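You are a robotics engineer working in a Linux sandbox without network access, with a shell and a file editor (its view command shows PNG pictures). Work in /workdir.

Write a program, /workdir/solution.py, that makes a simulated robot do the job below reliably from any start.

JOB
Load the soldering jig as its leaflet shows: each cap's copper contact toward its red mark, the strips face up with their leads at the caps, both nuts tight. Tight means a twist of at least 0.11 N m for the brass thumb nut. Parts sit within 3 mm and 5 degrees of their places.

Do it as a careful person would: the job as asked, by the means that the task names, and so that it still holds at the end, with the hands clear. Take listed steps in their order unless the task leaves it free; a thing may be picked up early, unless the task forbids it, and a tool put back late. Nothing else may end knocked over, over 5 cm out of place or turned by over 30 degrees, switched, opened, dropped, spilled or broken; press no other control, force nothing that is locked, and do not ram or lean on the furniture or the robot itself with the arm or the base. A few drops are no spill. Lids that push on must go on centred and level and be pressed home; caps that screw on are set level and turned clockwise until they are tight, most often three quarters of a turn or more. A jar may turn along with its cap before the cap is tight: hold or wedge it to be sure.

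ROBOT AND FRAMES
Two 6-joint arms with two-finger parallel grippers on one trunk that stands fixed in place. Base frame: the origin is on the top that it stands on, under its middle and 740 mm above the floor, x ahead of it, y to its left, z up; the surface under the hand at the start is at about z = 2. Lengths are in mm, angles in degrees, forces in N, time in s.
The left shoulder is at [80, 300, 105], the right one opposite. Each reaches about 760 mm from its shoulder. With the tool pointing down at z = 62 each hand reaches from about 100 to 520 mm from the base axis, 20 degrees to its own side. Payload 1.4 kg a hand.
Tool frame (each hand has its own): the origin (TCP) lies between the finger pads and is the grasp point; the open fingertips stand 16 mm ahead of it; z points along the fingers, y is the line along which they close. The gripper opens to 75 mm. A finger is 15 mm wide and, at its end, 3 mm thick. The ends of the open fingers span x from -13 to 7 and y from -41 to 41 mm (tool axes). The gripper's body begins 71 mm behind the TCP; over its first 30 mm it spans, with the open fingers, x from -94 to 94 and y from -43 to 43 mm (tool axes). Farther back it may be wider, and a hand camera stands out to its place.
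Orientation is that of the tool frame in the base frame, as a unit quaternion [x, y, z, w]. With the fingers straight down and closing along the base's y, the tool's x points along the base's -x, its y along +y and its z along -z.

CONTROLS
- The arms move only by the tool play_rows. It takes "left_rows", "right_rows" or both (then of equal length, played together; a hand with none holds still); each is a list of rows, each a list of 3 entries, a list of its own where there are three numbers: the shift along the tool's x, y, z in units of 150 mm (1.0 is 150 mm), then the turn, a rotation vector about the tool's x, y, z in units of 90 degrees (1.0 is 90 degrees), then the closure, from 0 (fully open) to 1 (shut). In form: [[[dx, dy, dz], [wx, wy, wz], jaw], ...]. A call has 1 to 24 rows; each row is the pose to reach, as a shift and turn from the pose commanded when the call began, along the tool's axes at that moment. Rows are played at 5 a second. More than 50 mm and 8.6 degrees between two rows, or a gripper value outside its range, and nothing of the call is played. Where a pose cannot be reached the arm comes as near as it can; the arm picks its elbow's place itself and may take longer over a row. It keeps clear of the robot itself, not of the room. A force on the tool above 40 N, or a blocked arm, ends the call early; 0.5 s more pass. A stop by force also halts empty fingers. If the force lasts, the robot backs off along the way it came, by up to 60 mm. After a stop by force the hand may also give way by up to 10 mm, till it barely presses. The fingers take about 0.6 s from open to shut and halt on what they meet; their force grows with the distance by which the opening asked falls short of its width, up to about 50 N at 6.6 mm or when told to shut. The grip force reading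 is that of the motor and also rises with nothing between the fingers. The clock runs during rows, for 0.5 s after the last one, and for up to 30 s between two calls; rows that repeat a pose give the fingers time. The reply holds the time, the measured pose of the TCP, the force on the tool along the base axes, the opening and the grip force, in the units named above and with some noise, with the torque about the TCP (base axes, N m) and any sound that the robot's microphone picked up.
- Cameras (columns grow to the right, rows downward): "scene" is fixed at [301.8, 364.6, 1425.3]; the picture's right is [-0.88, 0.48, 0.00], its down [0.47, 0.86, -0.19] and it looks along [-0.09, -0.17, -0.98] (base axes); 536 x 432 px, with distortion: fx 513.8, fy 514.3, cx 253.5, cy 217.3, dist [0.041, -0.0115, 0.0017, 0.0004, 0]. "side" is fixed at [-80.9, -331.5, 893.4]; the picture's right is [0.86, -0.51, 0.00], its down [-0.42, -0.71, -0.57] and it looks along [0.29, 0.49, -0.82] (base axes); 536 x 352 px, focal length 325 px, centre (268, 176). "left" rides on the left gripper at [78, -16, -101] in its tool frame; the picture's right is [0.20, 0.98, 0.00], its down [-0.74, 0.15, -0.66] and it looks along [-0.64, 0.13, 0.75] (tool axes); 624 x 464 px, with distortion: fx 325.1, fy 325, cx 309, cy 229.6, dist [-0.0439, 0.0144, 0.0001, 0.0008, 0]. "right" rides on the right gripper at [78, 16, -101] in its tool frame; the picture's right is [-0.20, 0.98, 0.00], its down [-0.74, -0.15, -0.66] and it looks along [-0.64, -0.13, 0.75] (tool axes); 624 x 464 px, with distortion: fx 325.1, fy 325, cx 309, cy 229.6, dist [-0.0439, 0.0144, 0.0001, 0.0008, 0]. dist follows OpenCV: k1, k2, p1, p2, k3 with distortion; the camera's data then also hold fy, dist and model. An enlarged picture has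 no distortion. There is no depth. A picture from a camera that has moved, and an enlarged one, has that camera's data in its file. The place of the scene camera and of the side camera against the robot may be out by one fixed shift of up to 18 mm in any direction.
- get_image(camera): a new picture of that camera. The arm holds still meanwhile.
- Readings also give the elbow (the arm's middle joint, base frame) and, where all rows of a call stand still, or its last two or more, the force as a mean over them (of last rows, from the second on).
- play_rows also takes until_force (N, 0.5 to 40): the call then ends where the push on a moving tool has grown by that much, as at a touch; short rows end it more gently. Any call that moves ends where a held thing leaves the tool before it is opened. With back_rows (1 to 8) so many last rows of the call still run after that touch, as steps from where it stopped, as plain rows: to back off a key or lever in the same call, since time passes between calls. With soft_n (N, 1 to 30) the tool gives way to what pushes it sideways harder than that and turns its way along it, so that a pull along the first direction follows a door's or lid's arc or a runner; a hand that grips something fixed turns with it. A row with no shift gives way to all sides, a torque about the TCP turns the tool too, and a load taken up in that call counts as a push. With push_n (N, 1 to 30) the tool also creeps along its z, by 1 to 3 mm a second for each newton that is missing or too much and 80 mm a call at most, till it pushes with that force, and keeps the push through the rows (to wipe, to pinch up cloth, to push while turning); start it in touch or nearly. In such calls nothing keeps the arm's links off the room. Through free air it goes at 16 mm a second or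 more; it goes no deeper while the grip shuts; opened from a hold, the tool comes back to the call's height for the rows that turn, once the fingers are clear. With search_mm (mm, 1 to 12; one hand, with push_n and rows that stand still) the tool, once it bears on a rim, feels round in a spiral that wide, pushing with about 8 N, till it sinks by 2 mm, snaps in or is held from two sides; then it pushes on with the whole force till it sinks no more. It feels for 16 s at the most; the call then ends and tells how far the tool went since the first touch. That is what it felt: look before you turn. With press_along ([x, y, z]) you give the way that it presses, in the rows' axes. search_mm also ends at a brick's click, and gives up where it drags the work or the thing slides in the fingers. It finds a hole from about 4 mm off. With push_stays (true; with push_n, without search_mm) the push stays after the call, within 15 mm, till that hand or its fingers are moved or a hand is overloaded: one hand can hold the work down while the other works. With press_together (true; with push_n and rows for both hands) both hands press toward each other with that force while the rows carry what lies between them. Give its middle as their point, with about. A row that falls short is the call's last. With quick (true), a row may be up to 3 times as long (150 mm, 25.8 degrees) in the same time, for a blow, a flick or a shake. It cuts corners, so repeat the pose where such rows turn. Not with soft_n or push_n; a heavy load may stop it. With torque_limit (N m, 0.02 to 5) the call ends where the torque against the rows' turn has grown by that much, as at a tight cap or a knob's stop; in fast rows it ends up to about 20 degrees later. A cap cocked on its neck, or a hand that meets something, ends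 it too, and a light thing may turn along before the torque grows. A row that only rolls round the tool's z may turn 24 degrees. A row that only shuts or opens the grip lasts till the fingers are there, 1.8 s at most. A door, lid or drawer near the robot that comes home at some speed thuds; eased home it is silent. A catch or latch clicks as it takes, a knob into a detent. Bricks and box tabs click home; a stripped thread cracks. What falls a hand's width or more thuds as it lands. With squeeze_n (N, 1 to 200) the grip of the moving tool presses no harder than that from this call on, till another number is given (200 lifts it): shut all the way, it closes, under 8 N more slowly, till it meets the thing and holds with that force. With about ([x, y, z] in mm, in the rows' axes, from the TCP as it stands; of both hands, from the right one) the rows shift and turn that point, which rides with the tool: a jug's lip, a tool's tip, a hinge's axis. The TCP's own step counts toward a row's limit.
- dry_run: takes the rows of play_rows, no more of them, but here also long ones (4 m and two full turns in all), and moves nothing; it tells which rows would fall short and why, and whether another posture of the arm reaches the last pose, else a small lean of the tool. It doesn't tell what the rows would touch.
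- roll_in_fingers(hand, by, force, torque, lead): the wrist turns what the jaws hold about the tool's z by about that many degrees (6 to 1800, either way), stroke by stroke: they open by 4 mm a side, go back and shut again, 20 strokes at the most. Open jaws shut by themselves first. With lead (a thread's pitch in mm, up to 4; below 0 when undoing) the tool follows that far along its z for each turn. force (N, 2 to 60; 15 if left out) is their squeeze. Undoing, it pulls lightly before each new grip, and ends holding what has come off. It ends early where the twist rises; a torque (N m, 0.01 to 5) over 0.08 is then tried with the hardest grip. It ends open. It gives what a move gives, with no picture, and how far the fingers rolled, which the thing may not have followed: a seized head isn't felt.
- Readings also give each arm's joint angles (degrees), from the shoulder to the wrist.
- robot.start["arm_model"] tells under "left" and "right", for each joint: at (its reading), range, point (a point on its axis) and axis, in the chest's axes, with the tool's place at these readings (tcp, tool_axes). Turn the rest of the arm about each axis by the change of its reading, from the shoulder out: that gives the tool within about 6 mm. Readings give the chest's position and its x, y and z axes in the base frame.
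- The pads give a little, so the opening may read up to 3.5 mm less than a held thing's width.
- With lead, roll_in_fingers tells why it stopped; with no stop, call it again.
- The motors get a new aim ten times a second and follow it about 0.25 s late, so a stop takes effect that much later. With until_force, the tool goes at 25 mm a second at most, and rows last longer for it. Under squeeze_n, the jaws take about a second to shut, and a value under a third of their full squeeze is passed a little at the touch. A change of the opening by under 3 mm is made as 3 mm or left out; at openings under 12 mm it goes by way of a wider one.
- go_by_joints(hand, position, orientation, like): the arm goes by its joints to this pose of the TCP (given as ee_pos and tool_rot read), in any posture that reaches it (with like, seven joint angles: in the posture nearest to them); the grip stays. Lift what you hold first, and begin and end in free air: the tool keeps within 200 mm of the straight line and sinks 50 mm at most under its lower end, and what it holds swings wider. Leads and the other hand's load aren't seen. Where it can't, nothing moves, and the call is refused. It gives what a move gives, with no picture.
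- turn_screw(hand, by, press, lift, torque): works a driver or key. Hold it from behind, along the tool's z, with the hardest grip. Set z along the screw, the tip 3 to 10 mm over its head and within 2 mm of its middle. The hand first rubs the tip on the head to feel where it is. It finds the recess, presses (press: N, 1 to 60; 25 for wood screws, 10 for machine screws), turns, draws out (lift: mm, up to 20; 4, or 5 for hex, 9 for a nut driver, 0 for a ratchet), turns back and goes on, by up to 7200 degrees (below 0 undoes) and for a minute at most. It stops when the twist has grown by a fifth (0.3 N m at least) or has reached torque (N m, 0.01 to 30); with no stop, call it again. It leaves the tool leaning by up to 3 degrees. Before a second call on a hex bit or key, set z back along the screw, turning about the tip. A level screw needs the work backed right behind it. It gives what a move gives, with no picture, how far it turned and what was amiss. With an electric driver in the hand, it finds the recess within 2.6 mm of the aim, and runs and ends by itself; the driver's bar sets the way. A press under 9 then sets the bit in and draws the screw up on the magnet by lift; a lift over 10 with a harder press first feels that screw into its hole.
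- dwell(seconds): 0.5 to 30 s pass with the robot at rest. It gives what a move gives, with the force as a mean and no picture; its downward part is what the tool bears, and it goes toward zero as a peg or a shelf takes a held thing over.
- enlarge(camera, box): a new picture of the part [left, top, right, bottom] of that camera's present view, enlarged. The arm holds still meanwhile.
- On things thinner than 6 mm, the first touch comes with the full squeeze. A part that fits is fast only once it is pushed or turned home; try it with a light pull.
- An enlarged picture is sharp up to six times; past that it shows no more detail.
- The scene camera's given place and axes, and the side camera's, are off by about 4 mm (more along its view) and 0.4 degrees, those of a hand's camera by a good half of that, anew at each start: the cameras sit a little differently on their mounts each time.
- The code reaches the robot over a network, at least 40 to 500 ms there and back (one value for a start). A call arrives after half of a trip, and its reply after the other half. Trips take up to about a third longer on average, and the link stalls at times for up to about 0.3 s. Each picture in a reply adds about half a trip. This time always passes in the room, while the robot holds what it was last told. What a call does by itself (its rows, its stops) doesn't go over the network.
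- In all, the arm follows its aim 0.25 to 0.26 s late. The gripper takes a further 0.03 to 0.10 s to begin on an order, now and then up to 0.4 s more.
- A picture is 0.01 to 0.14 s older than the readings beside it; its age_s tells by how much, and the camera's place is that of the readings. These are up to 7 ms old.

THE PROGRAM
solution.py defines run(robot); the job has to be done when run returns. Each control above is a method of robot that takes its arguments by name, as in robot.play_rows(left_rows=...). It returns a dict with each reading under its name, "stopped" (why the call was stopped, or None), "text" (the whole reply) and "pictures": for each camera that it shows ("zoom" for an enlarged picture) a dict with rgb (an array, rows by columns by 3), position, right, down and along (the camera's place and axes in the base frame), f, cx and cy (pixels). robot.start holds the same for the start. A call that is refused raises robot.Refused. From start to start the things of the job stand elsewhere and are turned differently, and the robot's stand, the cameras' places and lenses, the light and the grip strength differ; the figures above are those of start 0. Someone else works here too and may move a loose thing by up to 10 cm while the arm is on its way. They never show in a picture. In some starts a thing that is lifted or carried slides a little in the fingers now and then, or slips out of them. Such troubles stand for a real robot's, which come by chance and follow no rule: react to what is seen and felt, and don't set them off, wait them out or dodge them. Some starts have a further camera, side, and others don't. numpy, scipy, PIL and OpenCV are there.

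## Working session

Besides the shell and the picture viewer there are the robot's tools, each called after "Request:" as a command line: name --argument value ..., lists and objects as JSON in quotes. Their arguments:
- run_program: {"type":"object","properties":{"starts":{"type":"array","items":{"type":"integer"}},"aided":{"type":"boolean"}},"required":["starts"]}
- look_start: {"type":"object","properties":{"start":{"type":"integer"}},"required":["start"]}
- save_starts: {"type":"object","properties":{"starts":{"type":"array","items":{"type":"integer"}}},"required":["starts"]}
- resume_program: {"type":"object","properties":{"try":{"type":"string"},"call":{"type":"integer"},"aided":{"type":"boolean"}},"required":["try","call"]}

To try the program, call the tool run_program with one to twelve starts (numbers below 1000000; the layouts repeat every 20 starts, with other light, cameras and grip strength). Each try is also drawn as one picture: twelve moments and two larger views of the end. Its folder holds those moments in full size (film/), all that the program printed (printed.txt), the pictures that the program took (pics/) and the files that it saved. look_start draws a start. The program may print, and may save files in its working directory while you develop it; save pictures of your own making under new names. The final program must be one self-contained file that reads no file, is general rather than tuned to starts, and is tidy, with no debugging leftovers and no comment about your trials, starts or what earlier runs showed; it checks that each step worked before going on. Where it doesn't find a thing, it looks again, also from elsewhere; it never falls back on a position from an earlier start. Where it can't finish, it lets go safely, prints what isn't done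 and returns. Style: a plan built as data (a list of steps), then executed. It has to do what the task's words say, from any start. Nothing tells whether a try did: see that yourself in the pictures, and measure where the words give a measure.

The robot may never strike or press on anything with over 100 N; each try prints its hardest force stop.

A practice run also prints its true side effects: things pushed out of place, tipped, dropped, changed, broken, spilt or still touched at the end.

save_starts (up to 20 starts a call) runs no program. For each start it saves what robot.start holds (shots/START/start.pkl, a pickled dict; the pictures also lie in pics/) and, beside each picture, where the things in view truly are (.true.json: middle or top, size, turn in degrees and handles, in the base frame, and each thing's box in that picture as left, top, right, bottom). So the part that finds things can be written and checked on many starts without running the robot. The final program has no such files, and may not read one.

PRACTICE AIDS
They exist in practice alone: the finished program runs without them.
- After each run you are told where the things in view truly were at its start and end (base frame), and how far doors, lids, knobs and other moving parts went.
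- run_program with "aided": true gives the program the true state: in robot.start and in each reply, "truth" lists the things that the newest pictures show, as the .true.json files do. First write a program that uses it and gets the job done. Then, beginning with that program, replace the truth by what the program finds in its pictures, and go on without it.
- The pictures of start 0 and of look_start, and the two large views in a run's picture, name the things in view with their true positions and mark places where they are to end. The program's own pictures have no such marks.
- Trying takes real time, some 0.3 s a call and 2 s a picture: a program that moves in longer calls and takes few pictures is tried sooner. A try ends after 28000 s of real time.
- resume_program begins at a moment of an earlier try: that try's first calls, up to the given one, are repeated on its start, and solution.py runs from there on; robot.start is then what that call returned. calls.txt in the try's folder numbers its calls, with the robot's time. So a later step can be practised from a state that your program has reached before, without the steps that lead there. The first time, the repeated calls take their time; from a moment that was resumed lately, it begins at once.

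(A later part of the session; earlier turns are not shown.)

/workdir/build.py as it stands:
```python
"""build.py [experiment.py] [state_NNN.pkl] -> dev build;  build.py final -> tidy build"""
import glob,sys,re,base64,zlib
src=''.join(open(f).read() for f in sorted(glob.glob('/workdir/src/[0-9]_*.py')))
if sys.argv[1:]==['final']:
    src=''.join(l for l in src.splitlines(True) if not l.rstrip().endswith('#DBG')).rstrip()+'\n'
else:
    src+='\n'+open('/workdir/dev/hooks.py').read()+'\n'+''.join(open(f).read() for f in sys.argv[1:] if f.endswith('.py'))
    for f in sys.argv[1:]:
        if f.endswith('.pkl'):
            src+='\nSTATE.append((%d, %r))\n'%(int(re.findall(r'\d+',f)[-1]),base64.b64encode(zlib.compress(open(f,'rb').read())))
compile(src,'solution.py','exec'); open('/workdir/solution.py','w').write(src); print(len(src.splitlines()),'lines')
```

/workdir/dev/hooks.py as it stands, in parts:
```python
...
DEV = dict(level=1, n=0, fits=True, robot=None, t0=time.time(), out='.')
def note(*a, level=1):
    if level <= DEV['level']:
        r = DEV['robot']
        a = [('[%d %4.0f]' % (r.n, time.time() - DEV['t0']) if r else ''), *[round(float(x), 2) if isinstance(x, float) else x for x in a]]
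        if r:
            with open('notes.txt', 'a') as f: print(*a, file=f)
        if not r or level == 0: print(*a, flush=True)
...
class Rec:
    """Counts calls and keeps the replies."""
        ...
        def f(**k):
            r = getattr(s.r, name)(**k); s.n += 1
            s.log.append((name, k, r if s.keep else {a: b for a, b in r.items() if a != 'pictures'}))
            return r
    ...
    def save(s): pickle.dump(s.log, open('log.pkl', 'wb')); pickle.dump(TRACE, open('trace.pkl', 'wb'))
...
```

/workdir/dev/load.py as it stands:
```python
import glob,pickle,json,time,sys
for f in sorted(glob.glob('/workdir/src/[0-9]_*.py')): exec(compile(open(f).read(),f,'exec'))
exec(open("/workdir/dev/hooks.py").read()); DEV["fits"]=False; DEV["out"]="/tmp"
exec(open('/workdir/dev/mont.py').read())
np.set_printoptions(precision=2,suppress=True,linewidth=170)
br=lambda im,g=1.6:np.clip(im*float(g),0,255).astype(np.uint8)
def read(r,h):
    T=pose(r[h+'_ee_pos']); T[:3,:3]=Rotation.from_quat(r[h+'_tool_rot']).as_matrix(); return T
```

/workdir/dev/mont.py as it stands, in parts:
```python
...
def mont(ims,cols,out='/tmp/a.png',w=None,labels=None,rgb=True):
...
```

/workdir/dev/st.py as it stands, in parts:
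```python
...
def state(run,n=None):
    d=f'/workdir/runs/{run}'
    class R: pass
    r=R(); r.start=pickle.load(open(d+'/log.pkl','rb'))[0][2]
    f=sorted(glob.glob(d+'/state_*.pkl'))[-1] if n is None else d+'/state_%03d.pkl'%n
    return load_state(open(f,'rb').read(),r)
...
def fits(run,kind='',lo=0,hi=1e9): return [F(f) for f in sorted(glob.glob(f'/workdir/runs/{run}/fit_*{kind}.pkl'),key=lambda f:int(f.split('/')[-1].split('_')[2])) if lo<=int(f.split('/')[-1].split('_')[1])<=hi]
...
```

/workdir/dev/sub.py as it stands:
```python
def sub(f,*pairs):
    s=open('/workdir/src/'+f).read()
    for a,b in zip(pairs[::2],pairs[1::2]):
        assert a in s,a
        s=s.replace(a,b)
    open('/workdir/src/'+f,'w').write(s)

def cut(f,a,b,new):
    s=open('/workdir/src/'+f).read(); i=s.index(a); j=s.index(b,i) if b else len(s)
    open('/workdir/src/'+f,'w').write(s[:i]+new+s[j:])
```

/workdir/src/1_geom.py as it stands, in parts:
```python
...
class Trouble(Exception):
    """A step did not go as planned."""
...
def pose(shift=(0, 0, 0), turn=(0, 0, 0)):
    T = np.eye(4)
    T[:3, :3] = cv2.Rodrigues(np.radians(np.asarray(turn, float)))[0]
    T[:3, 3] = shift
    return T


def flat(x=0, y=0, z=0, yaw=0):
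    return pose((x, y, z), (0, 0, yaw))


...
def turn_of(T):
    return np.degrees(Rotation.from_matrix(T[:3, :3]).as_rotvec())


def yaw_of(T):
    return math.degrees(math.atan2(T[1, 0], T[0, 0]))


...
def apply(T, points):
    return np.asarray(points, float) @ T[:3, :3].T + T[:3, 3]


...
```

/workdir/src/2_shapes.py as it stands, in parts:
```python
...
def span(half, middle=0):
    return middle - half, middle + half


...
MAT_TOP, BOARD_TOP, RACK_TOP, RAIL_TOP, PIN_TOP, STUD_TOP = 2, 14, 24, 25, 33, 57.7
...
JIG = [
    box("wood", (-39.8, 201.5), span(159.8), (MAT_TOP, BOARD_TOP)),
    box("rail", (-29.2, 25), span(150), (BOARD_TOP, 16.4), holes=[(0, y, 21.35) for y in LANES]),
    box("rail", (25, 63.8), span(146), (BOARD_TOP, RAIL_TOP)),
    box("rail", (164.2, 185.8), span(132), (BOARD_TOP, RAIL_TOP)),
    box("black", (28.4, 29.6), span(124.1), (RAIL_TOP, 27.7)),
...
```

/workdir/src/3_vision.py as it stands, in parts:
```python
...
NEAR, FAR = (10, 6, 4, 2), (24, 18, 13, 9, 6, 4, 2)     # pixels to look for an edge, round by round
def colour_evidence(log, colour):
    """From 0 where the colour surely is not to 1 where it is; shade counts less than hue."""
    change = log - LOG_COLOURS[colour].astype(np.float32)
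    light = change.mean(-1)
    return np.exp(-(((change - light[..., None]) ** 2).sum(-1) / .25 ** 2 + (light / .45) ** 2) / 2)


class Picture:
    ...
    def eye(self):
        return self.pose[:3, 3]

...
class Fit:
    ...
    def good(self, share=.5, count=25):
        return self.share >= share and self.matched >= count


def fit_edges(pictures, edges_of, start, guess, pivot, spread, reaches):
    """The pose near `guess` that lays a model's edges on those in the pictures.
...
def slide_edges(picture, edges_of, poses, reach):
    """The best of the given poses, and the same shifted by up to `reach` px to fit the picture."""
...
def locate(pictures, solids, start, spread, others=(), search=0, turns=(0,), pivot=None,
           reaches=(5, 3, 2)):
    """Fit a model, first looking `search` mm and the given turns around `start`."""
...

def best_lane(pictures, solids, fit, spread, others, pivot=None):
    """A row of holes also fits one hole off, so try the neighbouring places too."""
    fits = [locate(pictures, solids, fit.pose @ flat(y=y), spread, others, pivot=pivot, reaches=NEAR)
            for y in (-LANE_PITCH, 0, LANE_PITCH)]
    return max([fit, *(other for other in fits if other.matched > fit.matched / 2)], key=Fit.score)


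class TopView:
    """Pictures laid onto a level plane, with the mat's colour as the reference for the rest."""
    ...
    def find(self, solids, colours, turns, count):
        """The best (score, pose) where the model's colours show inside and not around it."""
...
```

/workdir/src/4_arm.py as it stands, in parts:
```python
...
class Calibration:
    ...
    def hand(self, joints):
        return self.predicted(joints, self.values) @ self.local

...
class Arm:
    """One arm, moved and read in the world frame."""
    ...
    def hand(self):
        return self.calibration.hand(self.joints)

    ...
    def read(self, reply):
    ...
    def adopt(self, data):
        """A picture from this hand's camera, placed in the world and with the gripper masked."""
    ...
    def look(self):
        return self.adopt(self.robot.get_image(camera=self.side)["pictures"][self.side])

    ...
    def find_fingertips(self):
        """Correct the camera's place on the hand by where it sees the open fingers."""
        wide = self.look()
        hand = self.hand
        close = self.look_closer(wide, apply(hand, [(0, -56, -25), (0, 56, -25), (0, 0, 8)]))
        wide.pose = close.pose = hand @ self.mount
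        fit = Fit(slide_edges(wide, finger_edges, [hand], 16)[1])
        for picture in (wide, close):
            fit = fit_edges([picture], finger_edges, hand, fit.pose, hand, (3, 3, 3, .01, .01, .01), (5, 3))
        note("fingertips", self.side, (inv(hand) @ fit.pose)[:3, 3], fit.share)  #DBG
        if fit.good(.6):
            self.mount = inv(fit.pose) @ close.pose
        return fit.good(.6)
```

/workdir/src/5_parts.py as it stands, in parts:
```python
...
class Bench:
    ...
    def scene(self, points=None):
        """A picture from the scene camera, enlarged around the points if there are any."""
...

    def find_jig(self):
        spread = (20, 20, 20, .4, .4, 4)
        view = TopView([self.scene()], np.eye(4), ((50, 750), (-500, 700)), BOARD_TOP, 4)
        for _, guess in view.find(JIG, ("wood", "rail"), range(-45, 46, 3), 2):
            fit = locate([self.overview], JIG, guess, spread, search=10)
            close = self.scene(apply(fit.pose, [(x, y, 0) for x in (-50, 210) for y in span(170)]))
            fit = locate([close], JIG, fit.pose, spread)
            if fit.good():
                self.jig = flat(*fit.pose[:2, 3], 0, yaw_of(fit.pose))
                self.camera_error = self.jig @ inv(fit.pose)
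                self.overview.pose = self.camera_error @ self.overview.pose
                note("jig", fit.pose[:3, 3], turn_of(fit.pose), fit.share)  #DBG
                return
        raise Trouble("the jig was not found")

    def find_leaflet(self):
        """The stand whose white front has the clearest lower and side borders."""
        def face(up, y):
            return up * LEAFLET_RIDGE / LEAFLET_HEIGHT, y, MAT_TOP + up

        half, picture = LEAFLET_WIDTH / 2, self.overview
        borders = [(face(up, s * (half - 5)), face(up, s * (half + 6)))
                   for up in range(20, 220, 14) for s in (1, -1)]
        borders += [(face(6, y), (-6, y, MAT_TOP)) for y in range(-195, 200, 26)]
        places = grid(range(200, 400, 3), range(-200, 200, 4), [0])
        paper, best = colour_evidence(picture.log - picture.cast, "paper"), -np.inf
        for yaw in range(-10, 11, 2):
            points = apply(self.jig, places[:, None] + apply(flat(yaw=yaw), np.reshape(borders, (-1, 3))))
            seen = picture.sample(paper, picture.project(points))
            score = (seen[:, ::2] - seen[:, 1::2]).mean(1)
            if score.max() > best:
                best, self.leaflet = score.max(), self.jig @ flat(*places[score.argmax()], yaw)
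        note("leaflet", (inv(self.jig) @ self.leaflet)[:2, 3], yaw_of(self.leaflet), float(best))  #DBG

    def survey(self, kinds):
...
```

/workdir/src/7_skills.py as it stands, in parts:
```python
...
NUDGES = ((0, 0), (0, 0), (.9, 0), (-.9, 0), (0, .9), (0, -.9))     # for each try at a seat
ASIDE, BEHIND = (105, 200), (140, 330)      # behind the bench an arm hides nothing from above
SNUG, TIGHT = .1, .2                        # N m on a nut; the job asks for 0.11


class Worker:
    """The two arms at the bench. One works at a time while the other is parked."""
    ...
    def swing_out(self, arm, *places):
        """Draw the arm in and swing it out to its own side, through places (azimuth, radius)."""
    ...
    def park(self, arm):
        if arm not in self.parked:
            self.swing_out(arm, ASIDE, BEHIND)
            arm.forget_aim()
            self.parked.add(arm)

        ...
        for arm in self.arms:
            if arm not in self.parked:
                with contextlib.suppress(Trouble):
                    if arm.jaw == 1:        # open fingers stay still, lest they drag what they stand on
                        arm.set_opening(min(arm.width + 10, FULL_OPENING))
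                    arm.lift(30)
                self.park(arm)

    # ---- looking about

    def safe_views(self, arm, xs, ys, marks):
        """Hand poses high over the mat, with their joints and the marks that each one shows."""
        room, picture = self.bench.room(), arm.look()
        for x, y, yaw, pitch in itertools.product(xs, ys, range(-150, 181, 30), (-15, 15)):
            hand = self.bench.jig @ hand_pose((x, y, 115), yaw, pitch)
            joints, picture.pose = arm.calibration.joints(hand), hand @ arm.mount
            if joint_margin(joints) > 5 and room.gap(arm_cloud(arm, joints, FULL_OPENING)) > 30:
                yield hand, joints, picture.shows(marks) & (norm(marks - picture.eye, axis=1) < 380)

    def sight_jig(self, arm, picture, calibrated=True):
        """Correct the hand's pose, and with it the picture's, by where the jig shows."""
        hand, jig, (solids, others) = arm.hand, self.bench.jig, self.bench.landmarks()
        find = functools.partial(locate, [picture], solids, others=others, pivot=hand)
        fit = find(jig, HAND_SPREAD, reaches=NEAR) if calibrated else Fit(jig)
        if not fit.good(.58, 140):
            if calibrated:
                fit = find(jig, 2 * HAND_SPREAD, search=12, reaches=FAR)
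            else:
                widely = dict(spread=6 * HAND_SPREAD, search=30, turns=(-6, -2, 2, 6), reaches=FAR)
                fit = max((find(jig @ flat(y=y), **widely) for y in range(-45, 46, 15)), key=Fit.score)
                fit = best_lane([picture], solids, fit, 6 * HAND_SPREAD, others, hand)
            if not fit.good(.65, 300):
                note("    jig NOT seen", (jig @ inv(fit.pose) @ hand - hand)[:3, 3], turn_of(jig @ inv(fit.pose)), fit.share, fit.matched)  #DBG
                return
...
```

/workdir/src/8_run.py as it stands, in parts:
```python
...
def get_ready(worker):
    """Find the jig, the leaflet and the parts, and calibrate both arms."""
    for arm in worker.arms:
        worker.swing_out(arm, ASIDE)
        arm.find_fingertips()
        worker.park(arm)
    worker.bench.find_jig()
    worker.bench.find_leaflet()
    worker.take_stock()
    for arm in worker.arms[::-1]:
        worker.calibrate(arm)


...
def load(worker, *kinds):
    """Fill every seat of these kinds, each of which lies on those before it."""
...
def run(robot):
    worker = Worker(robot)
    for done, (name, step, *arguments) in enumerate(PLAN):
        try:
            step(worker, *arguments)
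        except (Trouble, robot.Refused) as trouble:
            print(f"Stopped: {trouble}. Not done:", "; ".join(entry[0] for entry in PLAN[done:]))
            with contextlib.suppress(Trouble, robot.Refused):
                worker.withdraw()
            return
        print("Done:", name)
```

```bash
cd /workdir && cat > /tmp/w/ed.py <<'EOF'
exec(open('/workdir/dev/sub.py').read())
cut('5_parts.py','    def find_jig(self):','    def find_leaflet(self):','''    def find_jig(self, hint=None):
        """Whether the scene camera makes out the jig where its own picture, or another one, suggests."""
        spread, overview = (20, 20, 20, .4, .4, 4), self.scene()
        search, turns = (50, range(-9, 10, 3)) if hint else (10, (0,))
        view = TopView([hint or overview], np.eye(4), ((50, 750), (-500, 700)), BOARD_TOP, 4)
        for _, guess in view.find(JIG, ("wood", "rail"), range(-45, 46, 3), 2):
            fit = locate([overview], JIG, guess, spread, search=search, turns=turns)
            close = self.scene(apply(fit.pose, [(x, y, 0) for x in (-50, 210) for y in span(170)]))
            fit = locate([close], JIG, fit.pose, spread)
            note("jig", guess[:3, 3], yaw_of(guess), fit.pose[:3, 3], turn_of(fit.pose), fit.share)  #DBG
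            if fit.good():
                self.jig = flat(*fit.pose[:2, 3], 0, yaw_of(fit.pose))
                error = self.jig @ inv(fit.pose)
                self.camera_error, overview.pose = error @ self.camera_error, error @ overview.pose
                return True
        return False

''')
sub('5_parts.py',
'''        """The stand whose white front has the clearest lower and side borders."""''',
'''        """Whether the stand's white front shows, by its lower and side borders."""''',
'''paper, best = colour_evidence(picture.log - picture.cast, "paper"), -np.inf''',
'''paper, best = colour_evidence(picture.log - picture.cast, "paper"), .3''',
'''        note("leaflet", (inv(self.jig) @ self.leaflet)[:2, 3], yaw_of(self.leaflet), float(best))  #DBG
''','''        if self.leaflet is not None: note("leaflet", (inv(self.jig) @ self.leaflet)[:2, 3], yaw_of(self.leaflet), float(best))  #DBG
        return self.leaflet is not None
''')
sub('7_skills.py','''    # ---- looking about

''','''    # ---- looking about

    def glance(self, arm):
        """A picture of the middle of the bench, from a parked arm that stays drawn in."""
        self.parked.remove(arm)
        self.swing_out(arm, ASIDE, INWARD)
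        picture = arm.look()
        self.park(arm)
        return picture

    def find_layout(self):
        """Find the jig and the leaflet from above, if need be with a hint from either hand."""
        for hint in itertools.chain([None], map(self.glance, self.arms)):
            if self.bench.find_jig(hint) and self.bench.find_leaflet():
                return
        raise Trouble("the jig and its leaflet were not found")

''',
'''ASIDE, BEHIND = (105, 200), (140, 330)      # behind the bench an arm hides nothing from above
SNUG, TIGHT = .1, .2                        # N m on a nut; the job asks for 0.11
''','''INWARD, ASIDE = (-45, 200), (105, 200)      # azimuth and radius of a hand that is drawn in
BEHIND = (140, 330)                         # behind the bench an arm hides nothing from above
SNUG, TIGHT = .1, .2                        # N m on a nut; the job asks for 0.11
''')
sub('8_run.py','''        worker.swing_out(arm, ASIDE)
        arm.find_fingertips()
        worker.park(arm)
    worker.bench.find_jig()
    worker.bench.find_leaflet()
''','''        for azimuth in (105, 75, 45):
            worker.swing_out(arm, (azimuth, 200))
            if arm.find_fingertips():
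                break
        worker.park(arm)
    worker.find_layout()
''','''        except (Trouble, robot.Refused) as trouble:
            print(f"Stopped''','''        except Exception as trouble:        # whatever it is, the hands must let go and draw back
            print(f"Stopped''')
sub('4_arm.py','''        """Correct the camera's place on the hand by where it sees the open fingers."""''',
'''        """Whether the camera makes out the open fingers, by which its place on the hand is corrected."""''')
EOF
python3 /tmp/w/ed.py && cat > dev/x8.py <<'EOF'
def run(robot):
    R = Rec(robot, False); DEV['level'] = 2
    try:
        w = Worker(R)
        for arm in w.arms:
            for azimuth in (105, 75, 45):
                w.swing_out(arm, (azimuth, 200))
                m = arm.mount; print(arm.side, azimuth, arm.find_fingertips(), (inv(m) @ arm.mount)[:3, 3]); arm.mount = m
            w.park(arm)
        for hint in itertools.chain([None], map(w.glance, w.arms)):
            w.bench.leaflet = None; w.bench.camera_error = np.eye(4)
            print(w.bench.find_jig(hint) and w.bench.find_leaflet(), w.bench.jig[:3, 3], yaw_of(w.bench.jig))
            w.bench.leaflet = None
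    except Exception: note(traceback.format_exc(), level=0)
    finally: R.save()
EOF
python3 build.py dev/x8.py
```

```text
2425 lines
```

Request:
run_program --starts '[0,3,7,12]'

```text
start 0: the program ran to its end; ended at 62 s after 41 calls; force stops 0; side effects: none; picture: runs/054_start0/film.png
truly, at the start (base frame, mm): blue switch cap middle [200.0, 445.0, 8.0], turned -156.0 degrees; short led strip middle [259.0, -114.0, 27.0], turned 180.0 degrees; blue switch cap middle [201.0, 519.0, 8.0], turned 29.0 degrees; short led strip middle [259.0, -145.0, 27.0], turned 180.0 degrees; blue switch cap middle [279.0, 451.0, 8.0], turned 150.0 degrees; short led strip middle [259.0, -176.0, 27.0], turned 180.0 degrees; blue switch cap middle [296.0, 547.0, 8.0], turned 127.0 degrees; short led strip middle [259.0, -207.0, 27.0], turned 180.0 degrees; blue switch cap middle [503.0, 451.0, 8.0], turned 47.0 degrees; short led strip middle [259.0, -238.0, 27.0], turned 180.0 degrees; keeper plate middle [350.0, 346.0, 13.0], turned -3.0 degrees; pressure bar middle [158.0, -35.0, 9.0], turned -88.0 degrees; brass thumb nut middle [367.0, -42.0, 9.0], turned -167.0 degrees; brass thumb nut middle [430.0, -183.0, 9.0], turned 161.0 degrees; scrap tray middle [265.0, -420.0, 16.0], turned -87.0 degrees; jig leaflet middle [546.0, 74.0, 135.0], turned -86.0 degrees
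truly, at the end (base frame, mm): blue switch cap middle [200.0, 445.0, 8.0], turned -156.0 degrees; short led strip middle [259.0, -114.0, 27.0], turned 180.0 degrees; blue switch cap middle [201.0, 519.0, 8.0], turned 29.0 degrees; short led strip middle [259.0, -145.0, 27.0], turned 180.0 degrees; blue switch cap middle [279.0, 451.0, 8.0], turned 150.0 degrees; short led strip middle [259.0, -176.0, 27.0], turned 180.0 degrees; blue switch cap middle [296.0, 547.0, 8.0], turned 127.0 degrees; short led strip middle [259.0, -207.0, 27.0], turned 180.0 degrees; blue switch cap middle [503.0, 451.0, 8.0], turned 47.0 degrees; short led strip middle [259.0, -238.0, 27.0], turned 180.0 degrees; keeper plate middle [350.0, 346.0, 13.0], turned -3.0 degrees; pressure bar middle [158.0, -35.0, 9.0], turned -88.0 degrees; brass thumb nut middle [367.0, -42.0, 9.0], turned -167.0 degrees; brass thumb nut middle [430.0, -183.0, 9.0], turned 161.0 degrees
left 105 True [-1.58  1.85 -3.07]
left 75 True [-1.7   1.92 -3.45]
left 45 True [-1.58  1.89 -3.16]
right 105 True [-0.96 -0.38  0.86]
right 75 True [-1.  -0.6  1.2]
right 45 True [-1.05 -0.68  1.21]
True [218.45 146.1    0.  ] 0.04403178614918843
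True [218.46 146.11   0.  ] 0.04815615883505178
False [218.46 146.11   0.  ] 0.04815615883505178

start 3: the program ran to its end; ended at 60 s after 40 calls; force stops 0; side effects: none; picture: runs/054_start3/film.png
truly, at the start (base frame, mm): blue switch cap middle [240.0, 440.0, 8.0], turned -150.0 degrees; short led strip middle [309.0, -114.0, 27.0], turned 180.0 degrees; blue switch cap middle [278.0, 514.0, 8.0], turned 16.0 degrees; short led strip middle [309.0, -145.0, 27.0], turned 180.0 degrees; blue switch cap middle [322.0, 444.0, 8.0], turned 162.0 degrees; short led strip middle [309.0, -176.0, 27.0], turned 180.0 degrees; blue switch cap middle [503.0, 479.0, 8.0], turned -12.0 degrees; short led strip middle [309.0, -207.0, 27.0], turned 180.0 degrees; blue switch cap middle [422.0, 484.0, 8.0], turned 124.0 degrees; short led strip middle [309.0, -238.0, 27.0], turned 180.0 degrees; keeper plate middle [367.0, 345.0, 13.0], turned -7.0 degrees; pressure bar middle [363.0, -52.0, 9.0], turned 0.0 degrees; brass thumb nut middle [434.0, -156.0, 9.0], turned 177.0 degrees; brass thumb nut middle [545.0, -273.0, 9.0], turned -76.0 degrees; scrap tray middle [315.0, -420.0, 16.0], turned -87.0 degrees; reflector middle [325.0, -580.0, 144.0], turned -90.0 degrees
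truly, at the end (base frame, mm): blue switch cap middle [240.0, 440.0, 8.0], turned -150.0 degrees; short led strip middle [309.0, -114.0, 27.0], turned 180.0 degrees; blue switch cap middle [278.0, 514.0, 8.0], turned 16.0 degrees; short led strip middle [309.0, -145.0, 27.0], turned 180.0 degrees; blue switch cap middle [322.0, 444.0, 8.0], turned 162.0 degrees; short led strip middle [309.0, -176.0, 27.0], turned 180.0 degrees; blue switch cap middle [503.0, 479.0, 8.0], turned -12.0 degrees; short led strip middle [309.0, -207.0, 27.0], turned 180.0 degrees; blue switch cap middle [422.0, 484.0, 8.0], turned 124.0 degrees; short led strip middle [309.0, -238.0, 27.0], turned 180.0 degrees; keeper plate middle [367.0, 345.0, 13.0], turned -7.0 degrees; pressure bar middle [363.0, -52.0, 9.0], turned 0.0 degrees; brass thumb nut middle [434.0, -156.0, 9.0], turned 177.0 degrees; brass thumb nut middle [545.0, -273.0, 9.0], turned -76.0 degrees
left 105 True [-1.59 -1.76  0.23]
left 75 True [-1.55 -1.81  0.42]
left 45 True [-1.63 -1.77  0.14]
right 105 True [-0.57  0.13  1.8 ]
right 75 True [-0.48  0.21  1.49]
right 45 True [-0.51  0.2   1.59]
True [248.66 141.87   0.  ] 0.08804521293319173
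True [248.7  141.91   0.  ] 0.07967285681166943
True [249.94  38.71   0.  ] 0.23206550129020714

start 7: the program ran to its end; ended at 64 s after 40 calls; force stops 0; side effects: none; picture: runs/054_start7/film.png
truly, at the start (base frame, mm): blue switch cap middle [251.0, 300.0, 8.0], turned -176.0 degrees; short led strip middle [309.0, -264.0, 27.0], turned 180.0 degrees; blue switch cap middle [202.0, 372.0, 8.0], turned -77.0 degrees; short led strip middle [309.0, -295.0, 27.0], turned 180.0 degrees; blue switch cap middle [317.0, 316.0, 8.0], turned 180.0 degrees; short led strip middle [309.0, -326.0, 27.0], turned 180.0 degrees; blue switch cap middle [324.0, 400.0, 8.0], turned -89.0 degrees; short led strip middle [309.0, -357.0, 27.0], turned 180.0 degrees; blue switch cap middle [396.0, 316.0, 8.0], turned -40.0 degrees; short led strip middle [309.0, -388.0, 27.0], turned 180.0 degrees; keeper plate middle [359.0, 202.0, 13.0], turned 1.0 degrees; pressure bar middle [361.0, -186.0, 9.0], turned -2.0 degrees; brass thumb nut middle [560.0, -246.0, 9.0], turned 58.0 degrees; brass thumb nut middle [576.0, -361.0, 9.0], turned -82.0 degrees; scrap tray middle [315.0, -570.0, 16.0], turned -87.0 degrees; carton of jig spares middle [580.0, 580.0, 50.0], turned -87.0 degrees
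truly, at the end (base frame, mm): blue switch cap middle [251.0, 300.0, 8.0], turned -176.0 degrees; short led strip middle [309.0, -264.0, 27.0], turned 180.0 degrees; blue switch cap middle [202.0, 372.0, 8.0], turned -77.0 degrees; short led strip middle [309.0, -295.0, 27.0], turned 180.0 degrees; blue switch cap middle [317.0, 316.0, 8.0], turned 180.0 degrees; short led strip middle [309.0, -326.0, 27.0], turned 180.0 degrees; blue switch cap middle [324.0, 400.0, 8.0], turned -89.0 degrees; short led strip middle [309.0, -357.0, 27.0], turned 180.0 degrees; blue switch cap middle [396.0, 316.0, 8.0], turned -40.0 degrees; short led strip middle [309.0, -388.0, 27.0], turned 180.0 degrees; keeper plate middle [359.0, 202.0, 13.0], turned 1.0 degrees; pressure bar middle [361.0, -186.0, 9.0], turned -2.0 degrees; brass thumb nut middle [560.0, -246.0, 9.0], turned 58.0 degrees; brass thumb nut middle [576.0, -361.0, 9.0], turned -82.0 degrees
left 105 True [-1.33 -1.82 -4.14]
left 75 True [-1.32 -1.81 -4.14]
left 45 True [-1.32 -1.8  -4.15]
right 105 True [-1.42 -0.23 -1.28]
right 75 True [-1.4  -0.32 -1.19]
right 45 False [0. 0. 0.]
True [253.2    1.03   0.  ] -0.025263008381483917
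True [253.19   1.03   0.  ] -0.02586162959994956
True [253.2    1.03   0.  ] -0.026924239067125193

start 12: the program ran to its end; ended at 68 s after 40 calls; force stops 0; side effects: none; picture: runs/054_start12/film.png
truly, at the start (base frame, mm): blue switch cap middle [235.0, 391.0, 8.0], turned -125.0 degrees; short led strip middle [309.0, -164.0, 27.0], turned 180.0 degrees; blue switch cap middle [239.0, 508.0, 8.0], turned 102.0 degrees; short led strip middle [309.0, -195.0, 27.0], turned 180.0 degrees; blue switch cap middle [309.0, 429.0, 8.0], turned 175.0 degrees; short led strip middle [309.0, -226.0, 27.0], turned 180.0 degrees; blue switch cap middle [499.0, 416.0, 8.0], turned -66.0 degrees; short led strip middle [309.0, -257.0, 27.0], turned 180.0 degrees; blue switch cap middle [418.0, 413.0, 8.0], turned -127.0 degrees; short led strip middle [309.0, -288.0, 27.0], turned 180.0 degrees; keeper plate middle [357.0, 295.0, 13.0], turned 1.0 degrees; pressure bar middle [360.0, -99.0, 9.0], turned 173.0 degrees; brass thumb nut middle [473.0, -185.0, 9.0], turned 175.0 degrees; brass thumb nut middle [562.0, -183.0, 9.0], turned -6.0 degrees; scrap tray middle [315.0, -470.0, 16.0], turned -87.0 degrees; jig leaflet middle [638.0, 112.0, 135.0], turned -90.0 degrees
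truly, at the end (base frame, mm): blue switch cap middle [235.0, 391.0, 8.0], turned -125.0 degrees; short led strip middle [309.0, -164.0, 27.0], turned 180.0 degrees; blue switch cap middle [239.0, 508.0, 8.0], turned 102.0 degrees; short led strip middle [309.0, -195.0, 27.0], turned 180.0 degrees; blue switch cap middle [309.0, 429.0, 8.0], turned 175.0 degrees; short led strip middle [309.0, -226.0, 27.0], turned 180.0 degrees; blue switch cap middle [499.0, 416.0, 8.0], turned -66.0 degrees; short led strip middle [309.0, -257.0, 27.0], turned 180.0 degrees; blue switch cap middle [418.0, 413.0, 8.0], turned -127.0 degrees; short led strip middle [309.0, -288.0, 27.0], turned 180.0 degrees; keeper plate middle [357.0, 295.0, 13.0], turned 1.0 degrees; pressure bar middle [360.0, -99.0, 9.0], turned 173.0 degrees; brass thumb nut middle [473.0, -185.0, 9.0], turned 175.0 degrees; brass thumb nut middle [562.0, -183.0, 9.0], turned -6.0 degrees
left 105 True [-1.5  -0.14  0.75]
left 75 True [-1.5  -0.12  0.79]
left 45 True [-1.52 -0.14  0.72]
right 105 False [-0. -0.  0.]
right 75 True [-2.23  0.33  5.8 ]
right 45 False [-0. -0.  0.]
True [277.34  90.64   0.  ] 0.15371792406746976
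True [277.33  90.64   0.  ] 0.15437055160668883
True [277.34  90.64   0.  ] 0.15843902360192863
```

```bash
cd /workdir && for s in 0 3 7 12; do grep -h "jig \[\|fingertips" runs/054_start$s/notes.txt; done; grep -h "\] jig \[" runs/0[45][0-3]*/notes.txt runs/04*/notes.txt| awk '{print $NF}' | sort -n | awk '{a[NR]=$1} END{print NR, a[1],a[2],a[3],a[4],a[int(NR/2)],a[NR]}'; ls runs/054_start12/pics | head -50
```

```text
[4    4] fingertips left [-0.29  1.66  3.53] 0.95
[7    6] fingertips left [-0.46  1.82  3.87] 0.85
[10    9] fingertips left [-0.32  1.67  3.63] 0.92
[15   18] fingertips right [ 0.08  1.   -0.89] 1.0
[18   21] fingertips right [ 0.13  1.05 -1.3 ] 0.79
[21   24] fingertips right [ 0.06  1.09 -1.36] 0.8
[24   28] jig [218. 144.   0.] 0.0 [218.45 146.1   11.4 ] [0.06 0.09 0.04] 0.76
[32   41] jig [214. 124.   0.] 0.0 [218.46 146.11  11.58] [0.11 0.09 0.05] 0.74
[40   53] jig [222. -60.   0.] -21.0 [201.84  -7.62 -10.06] [ -0.11  -0.05 -12.24] 0.13
[41   53] jig [ 54. 128.   0.] -3.0 [ 79.32 145.57   7.88] [-0.15 -0.57  0.1 ] 0.27
[4    4] fingertips left [-0.83  1.8  -1.33] 0.98
[7    7] fingertips left [-0.76  1.73 -1.51] 0.91
[10   10] fingertips left [-0.89  1.84 -1.26] 0.86
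[15   18] fingertips right [ 1.13  0.83 -1.27] 1.0
[18   21] fingertips right [ 1.01  0.71 -0.99] 0.76
[21   23] fingertips right [ 1.06  0.75 -1.07] 0.77
[24   28] jig [250. 148.   0.] 0.0 [248.66 141.87   9.26] [-0.04  0.02  0.09] 0.95
[32   41] jig [258. 144.   0.] 0.0 [248.7  141.91   9.13] [-0.02  0.02  0.08] 0.95
[40   53] jig [278.  24.   0.] -12.0 [249.94  38.71   5.81] [-0.   -0.1   0.23] 0.52
[4    4] fingertips left [-3.73  2.13  1.94] 1.0
[7    7] fingertips left [-3.73  2.13  1.93] 1.0
[10    9] fingertips left [-3.73  2.13  1.96] 1.0
[15   18] fingertips right [-1.29  1.18  0.82] 1.0
[18   21] fingertips right [-1.28  1.16  0.69] 0.83
[21   24] fingertips right [0.2  1.01 1.17] 0.47
[24   28] jig [250.   0.   0.] 0.0 [253.2    1.03  14.33] [-0.08  0.33 -0.03] 0.82
[32   41] jig [266.  20.   0.] 6.0 [253.19   1.03  14.3 ] [-0.08  0.33 -0.03] 0.82
[40   52] jig [262. -20.   0.] -3.0 [253.2    1.03  14.3 ] [-0.08  0.33 -0.03] 0.82
[4    4] fingertips left [ 0.68  1.39 -0.66] 1.0
[7    7] fingertips left [ 0.72  1.38 -0.67] 1.0
[10   10] fingertips left [ 0.67  1.41 -0.63] 0.86
[15   19] fingertips right [ 1.31  3.88 -0.24] 0.56
[18   23] fingertips right [ 3.54  2.99 -4.15] 0.86
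[21   26] fingertips right [0.3  4.36 1.01] 0.38
[24   30] jig [274.  88.   0.] 0.0 [277.34  90.64  14.81] [-0.3  -0.19  0.15] 0.81
[32   43] jig [258.  72.   0.] 3.0 [277.33  90.64  14.77] [-0.28 -0.22  0.15] 0.8
[40   55] jig [266.  84.   0.] -6.0 [277.34  90.64  14.8 ] [-0.32 -0.23  0.16] 0.81
67 0.7 0.71 0.71 0.71 0.82 0.97
000_left.json
000_left.png
000_right.json
000_right.png
000_scene.json
000_scene.png
000_side.json
000_side.png
004_left.json
004_left.png
005_zoom.json
005_zoom.png
007_left.json
007_left.png
008_zoom.json
008_zoom.png
011_left.json
011_left.png
012_zoom.json
012_zoom.png
017_right.json
017_right.png
019_zoom.json
019_zoom.png
021_right.json
021_right.png
022_zoom.json
022_zoom.png
025_right.json
025_right.png
026_zoom.json
026_zoom.png
028_scene.json
028_scene.png
029_zoom.json
029_zoom.png
034_left.json
034_left.png
038_scene.json
038_scene.png
039_zoom.json
039_zoom.png
044_right.json
044_right.png
048_scene.json
048_scene.png
049_zoom.json
049_zoom.png
```

```bash
cd /workdir && cat > /tmp/w/v.py <<'EOF'
exec(open('dev/st.py').read())
d='runs/054_start12/pics/'
mont([cv2.imread(d+n)[...,::-1].copy() for n in ('017_right.png','021_right.png','025_right.png','019_zoom.png','022_zoom.png','026_zoom.png')],3,w=600)
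EOF
OPENBLAS_NUM_THREADS=1 python3 /tmp/w/v.py; grep -h "fingertips" runs/0[345]*/notes.txt | grep -v 054 | sed 's/.*fingertips//' | tr -d '[]' | awk '{n++; for(i=2;i<=4;i++){s[i]+=$i; q[i]+=$i*$i; if($i>mx[i])mx[i]=$i; if($i<mn[i])mn[i]=$i}} END{for(i=2;i<=4;i++) print s[i]/n, sqrt(q[i]/n-(s[i]/n)^2), mn[i], mx[i]; print n}'; grep "fingertips" runs/*_start12/notes.txt
```

```text
0.220588 1.85981 -4.35 5.41
0.0167647 1.7153 -4.08 4.36
-0.301765 2.10897 -5.66 4.79
170
[4    4] fingertips left [ 0.68  1.39 -0.66] 1.0
[7    7] fingertips left [ 0.72  1.38 -0.67] 1.0
[10   10] fingertips left [ 0.67  1.41 -0.63] 0.86
[15   19] fingertips right [ 1.31  3.88 -0.24] 0.56
[18   23] fingertips right [ 3.54  2.99 -4.15] 0.86
[21   26] fingertips right [0.3  4.36 1.01] 0.38
```

View /tmp/a.png

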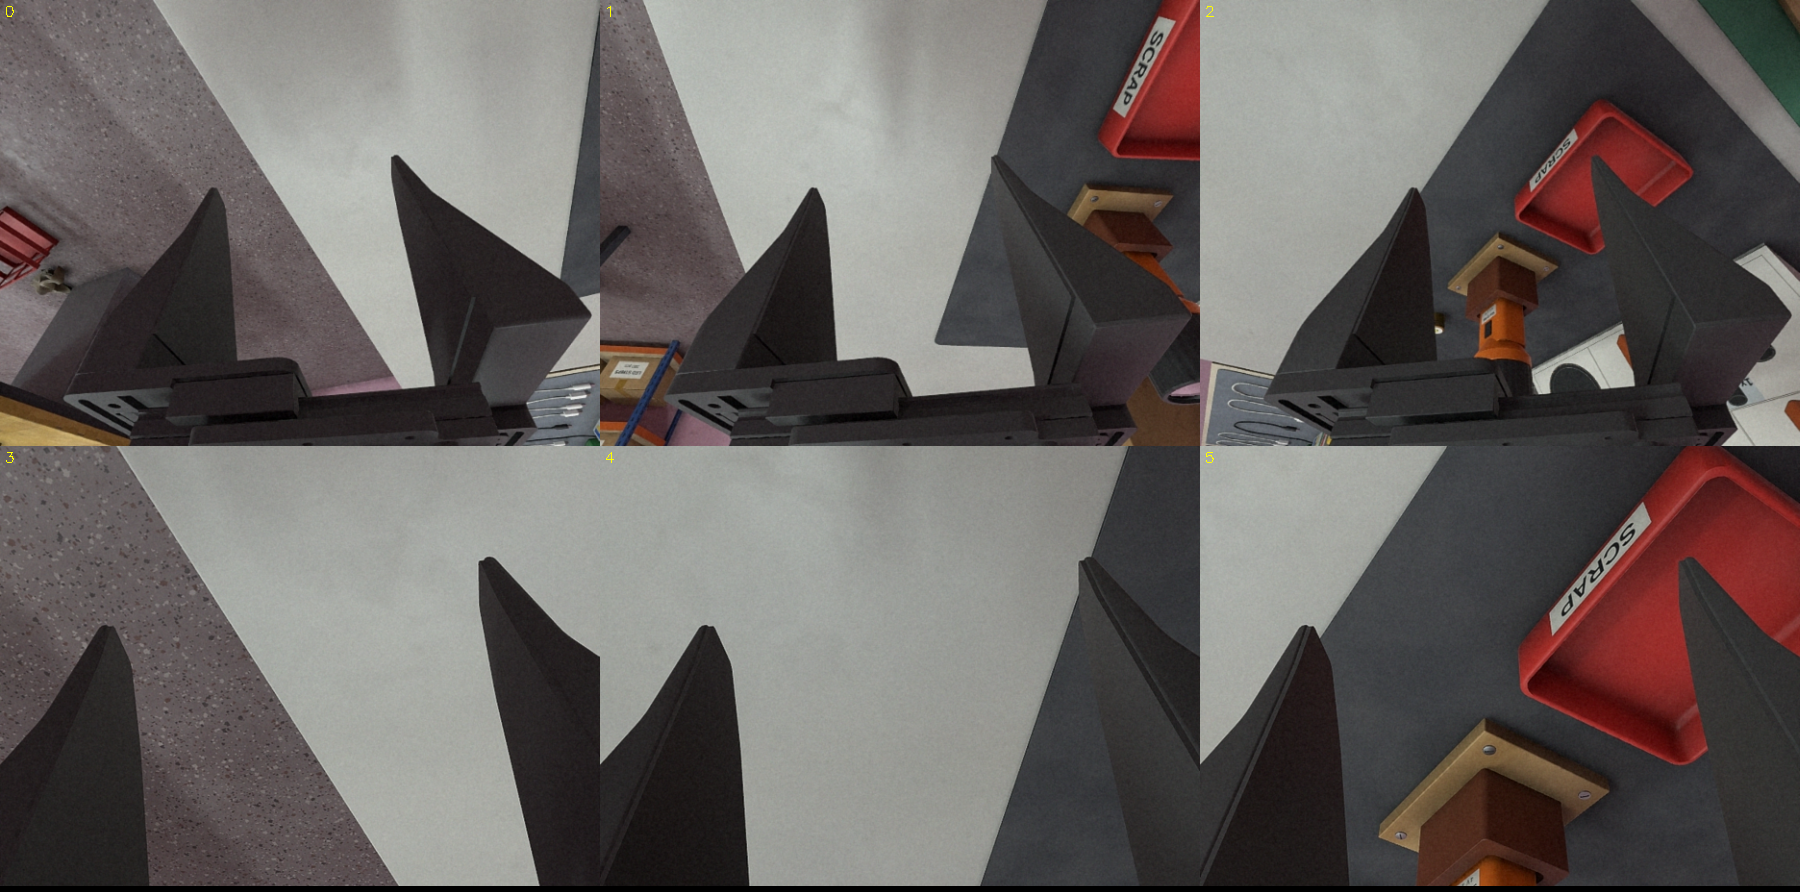

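```bash
cd /workdir && cat > /tmp/w/ft.py <<'EOF'
exec(open('dev/st.py').read())
import multiprocessing as mp
def one(a):
    d,side=a
    log=pickle.load(open(d+'/log.pkl','rb'))
    class R: pass
    r=R(); r.start=log[0][2]
    fs=sorted(glob.glob(d+'/pics/*.png'))
    w=[f for f in fs if f.endswith(side+'.png') and '/000_' not in f]
    if not w: return None
    z=fs[fs.index(w[0])+1]
    def data(f):
        j=json.load(open(f[:-3]+'json')); j['rgb']=cv2.imread(f)[...,::-1].copy(); return j
    arm=Arm(r,side)
    wide=arm.adopt(data(w[0])); hand=arm.hand; close=arm.adopt(data(z))
    wide.pose = close.pose = hand @ arm.mount
    out=[]
    for reaches in ((5,3),(9,5,3),(12,8,5,3)):
        fit = Fit(slide_edges(wide, finger_edges, [hand], 16)[1])
        for picture in (wide, close):
            fit = fit_edges([picture], finger_edges, hand, fit.pose, hand, (3, 3, 3, .01, .01, .01), reaches)
        out.append((*(inv(hand)@fit.pose)[:3,3],fit.share))
    return d,side,np.array(out)
jobs=[(d,s) for d in sorted(glob.glob('runs/04[0-9]_*')+glob.glob('runs/05[0134]_*')) if os.path.exists(d+'/log.pkl') and 'fingertips' in open(d+'/notes.txt').read() for s in ('left','right')]
with mp.Pool(4) as p: res=[r for r in p.map(one,jobs) if r]
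print(len(res))
A=np.array([r[2] for r in res])
print('share min',A[:,:,3].min(0),'mean',A[:,:,3].mean(0), 'n<.9',(A[:,:,3]<.9).sum(0))
for d,s,o in res:
    if np.ptp(o[:,:3],axis=0).max()>.3 or o[:,3].min()<.9: print(d,s,o.ravel())
EOF
OPENBLAS_NUM_THREADS=1 timeout 550 python3 /tmp/w/ft.py
```

```text
118
share min [0.55 0.61 0.77] mean [0.98 0.99 0.99] n<.9 [6 4 5]
runs/043_start64 left [ 1.51  0.75 -1.81  0.77  1.5   0.76 -1.8   0.79  1.49  0.76 -1.79  0.77]
runs/045_start76 right [-0.08 -3.56  2.21  0.97 -0.04 -3.5   2.64  0.92 -0.03 -3.49  2.67  0.88]
runs/045_start78 right [ 0.92  0.32 -0.99  0.95  1.11  0.39 -0.55  0.97  1.11  0.38 -0.54  0.97]
runs/046_start76 right [-0.06 -3.53  2.46  1.   -0.03 -3.5   2.65  0.92 -0.02 -3.5   2.66  0.85]
runs/050_start86 left [2.63 2.05 0.18 0.89 2.64 2.05 0.17 0.85 2.64 2.05 0.18 0.86]
runs/053_start113 left [ 0.94 -1.09 -4.26  0.86  0.92 -1.07 -4.2   0.94  0.92 -1.07 -4.2   0.94]
runs/053_start115 left [-0.7  -3.56  2.03  0.55  0.19 -3.23  0.51  0.61  4.01 -1.8  -5.88  1.  ]
runs/053_start119 right [ 0.33 -1.64  3.23  0.83  0.33 -1.64  3.22  0.83  0.33 -1.64  3.22  0.83]
runs/054_start12 right [ 1.31  3.88 -0.24  0.56  3.59  3.03 -4.18  1.    3.59  3.03 -4.18  1.  ]
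```

```bash
cd /workdir && cat > /tmp/w/jl.py <<'EOF'
exec(open('dev/st.py').read())
import multiprocessing as mp
def one(d):
    f=[f for f in fits(d[5:],'JIG',0,40)][:2]
    c=f[1]; spread=(20,20,20,.4,.4,4)
    return d,[round(c.share,2)]+[round(locate(c.pics,JIG,c.pose@flat(y=y),spread,reaches=NEAR).share,2) for y in (-104,-52,52,104)], round(f[0].share,2), [round(locate(f[0].pics,JIG,f[0].pose@flat(y=y),spread,reaches=NEAR).share,2) for y in (-52,52)]
with mp.Pool(4) as p:
    for r in p.map(one,sorted(glob.glob('runs/05[13]_*'))): print(r)
EOF
OPENBLAS_NUM_THREADS=1 timeout 550 python3 /tmp/w/jl.py
```

```text
('runs/051_start100', [0.89, 0.56, 0.63, 0.64, 0.56], 0.79, [0.49, 0.54])
('runs/051_start101', [0.96, 0.56, 0.65, 0.65, 0.55], 0.86, [0.56, 0.58])
('runs/051_start102', [0.75, 0.42, 0.47, 0.47, 0.41], 0.78, [0.51, 0.54])
('runs/051_start103', [0.95, 0.55, 0.67, 0.67, 0.56], 0.85, [0.59, 0.59])
('runs/051_start104', [0.71, 0.42, 0.48, 0.47, 0.42], 0.78, [0.52, 0.56])
('runs/051_start105', [0.78, 0.48, 0.56, 0.56, 0.46], 0.79, [0.51, 0.56])
('runs/051_start106', [0.82, 0.52, 0.57, 0.57, 0.5], 0.79, [0.53, 0.56])
('runs/051_start107', [0.76, 0.54, 0.57, 0.56, 0.52], 0.76, [0.51, 0.51])
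('runs/051_start96', [0.78, 0.48, 0.56, 0.55, 0.46], 0.82, [0.57, 0.56])
('runs/051_start97', [0.7, 0.41, 0.49, 0.48, 0.41], 0.79, [0.49, 0.56])
('runs/051_start98', [0.79, 0.5, 0.57, 0.56, 0.47], 0.79, [0.52, 0.56])
('runs/051_start99', [0.91, 0.54, 0.61, 0.63, 0.56], 0.9, [0.58, 0.61])
('runs/053_start108', [0.93, 0.63, 0.7, 0.72, 0.65], 0.84, [0.55, 0.56])
('runs/053_start109', [0.75, 0.43, 0.5, 0.5, 0.43], 0.78, [0.5, 0.51])
('runs/053_start110', [0.86, 0.47, 0.54, 0.59, 0.51], 0.83, [0.51, 0.54])
('runs/053_start111', [0.82, 0.51, 0.58, 0.58, 0.53], 0.78, [0.53, 0.53])
('runs/053_start112', [0.84, 0.54, 0.61, 0.61, 0.53], 0.78, [0.51, 0.56])
('runs/053_start113', [0.73, 0.44, 0.51, 0.5, 0.41], 0.79, [0.5, 0.56])
('runs/053_start114', [0.76, 0.56, 0.59, 0.58, 0.55], 0.79, [0.52, 0.57])
('runs/053_start115', [0.81, 0.5, 0.59, 0.57, 0.49], 0.81, [0.56, 0.57])
('runs/053_start116', [0.92, 0.59, 0.66, 0.67, 0.58], 0.84, [0.57, 0.58])
('runs/053_start117', [0.74, 0.5, 0.55, 0.55, 0.49], 0.82, [0.52, 0.58])
('runs/053_start118', [0.84, 0.6, 0.65, 0.67, 0.63], 0.81, [0.54, 0.57])
('runs/053_start119', [0.92, 0.54, 0.61, 0.63, 0.56], 0.88, [0.55, 0.56])
```

```bash
cd /workdir && cat > /tmp/w/ed.py <<'EOF'
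exec(open('/workdir/dev/sub.py').read())
sub('5_parts.py','''search=search, turns=turns)
            close =''','''search=search, turns=turns)
            for _ in range(2):
                fit = best_lane([overview], JIG, fit, spread)
            close =''')
sub('3_vision.py','def best_lane(pictures, solids, fit, spread, others, pivot=None):','def best_lane(pictures, solids, fit, spread, others=(), pivot=None):')
sub('4_arm.py','''            fit = fit_edges([picture], finger_edges, hand, fit.pose, hand, (3, 3, 3, .01, .01, .01), (5, 3))
''','''            fit = fit_edges([picture], finger_edges, hand, fit.pose, hand, spread, (12, 8, 5, 3))
''','''        fit = Fit(slide_edges(wide, finger_edges, [hand], 16)[1])
''','''        fit, spread = Fit(slide_edges(wide, finger_edges, [hand], 16)[1]), np.repeat((3, .01), 3)
''','''        if fit.good(.6):
            self.mount = inv(fit.pose) @ close.pose
        return fit.good(.6)''','''        if fit.good(.7):
            self.mount = inv(fit.pose) @ close.pose
        return fit.good(.7)''')
sub('8_run.py','(105, 75, 45)','(105, 90, 75)')
EOF
python3 /tmp/w/ed.py && sed -i 's/(105, 75, 45)/(105, 90, 75)/' dev/x8.py && python3 build.py dev/x8.py
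```

```text
2427 lines
```

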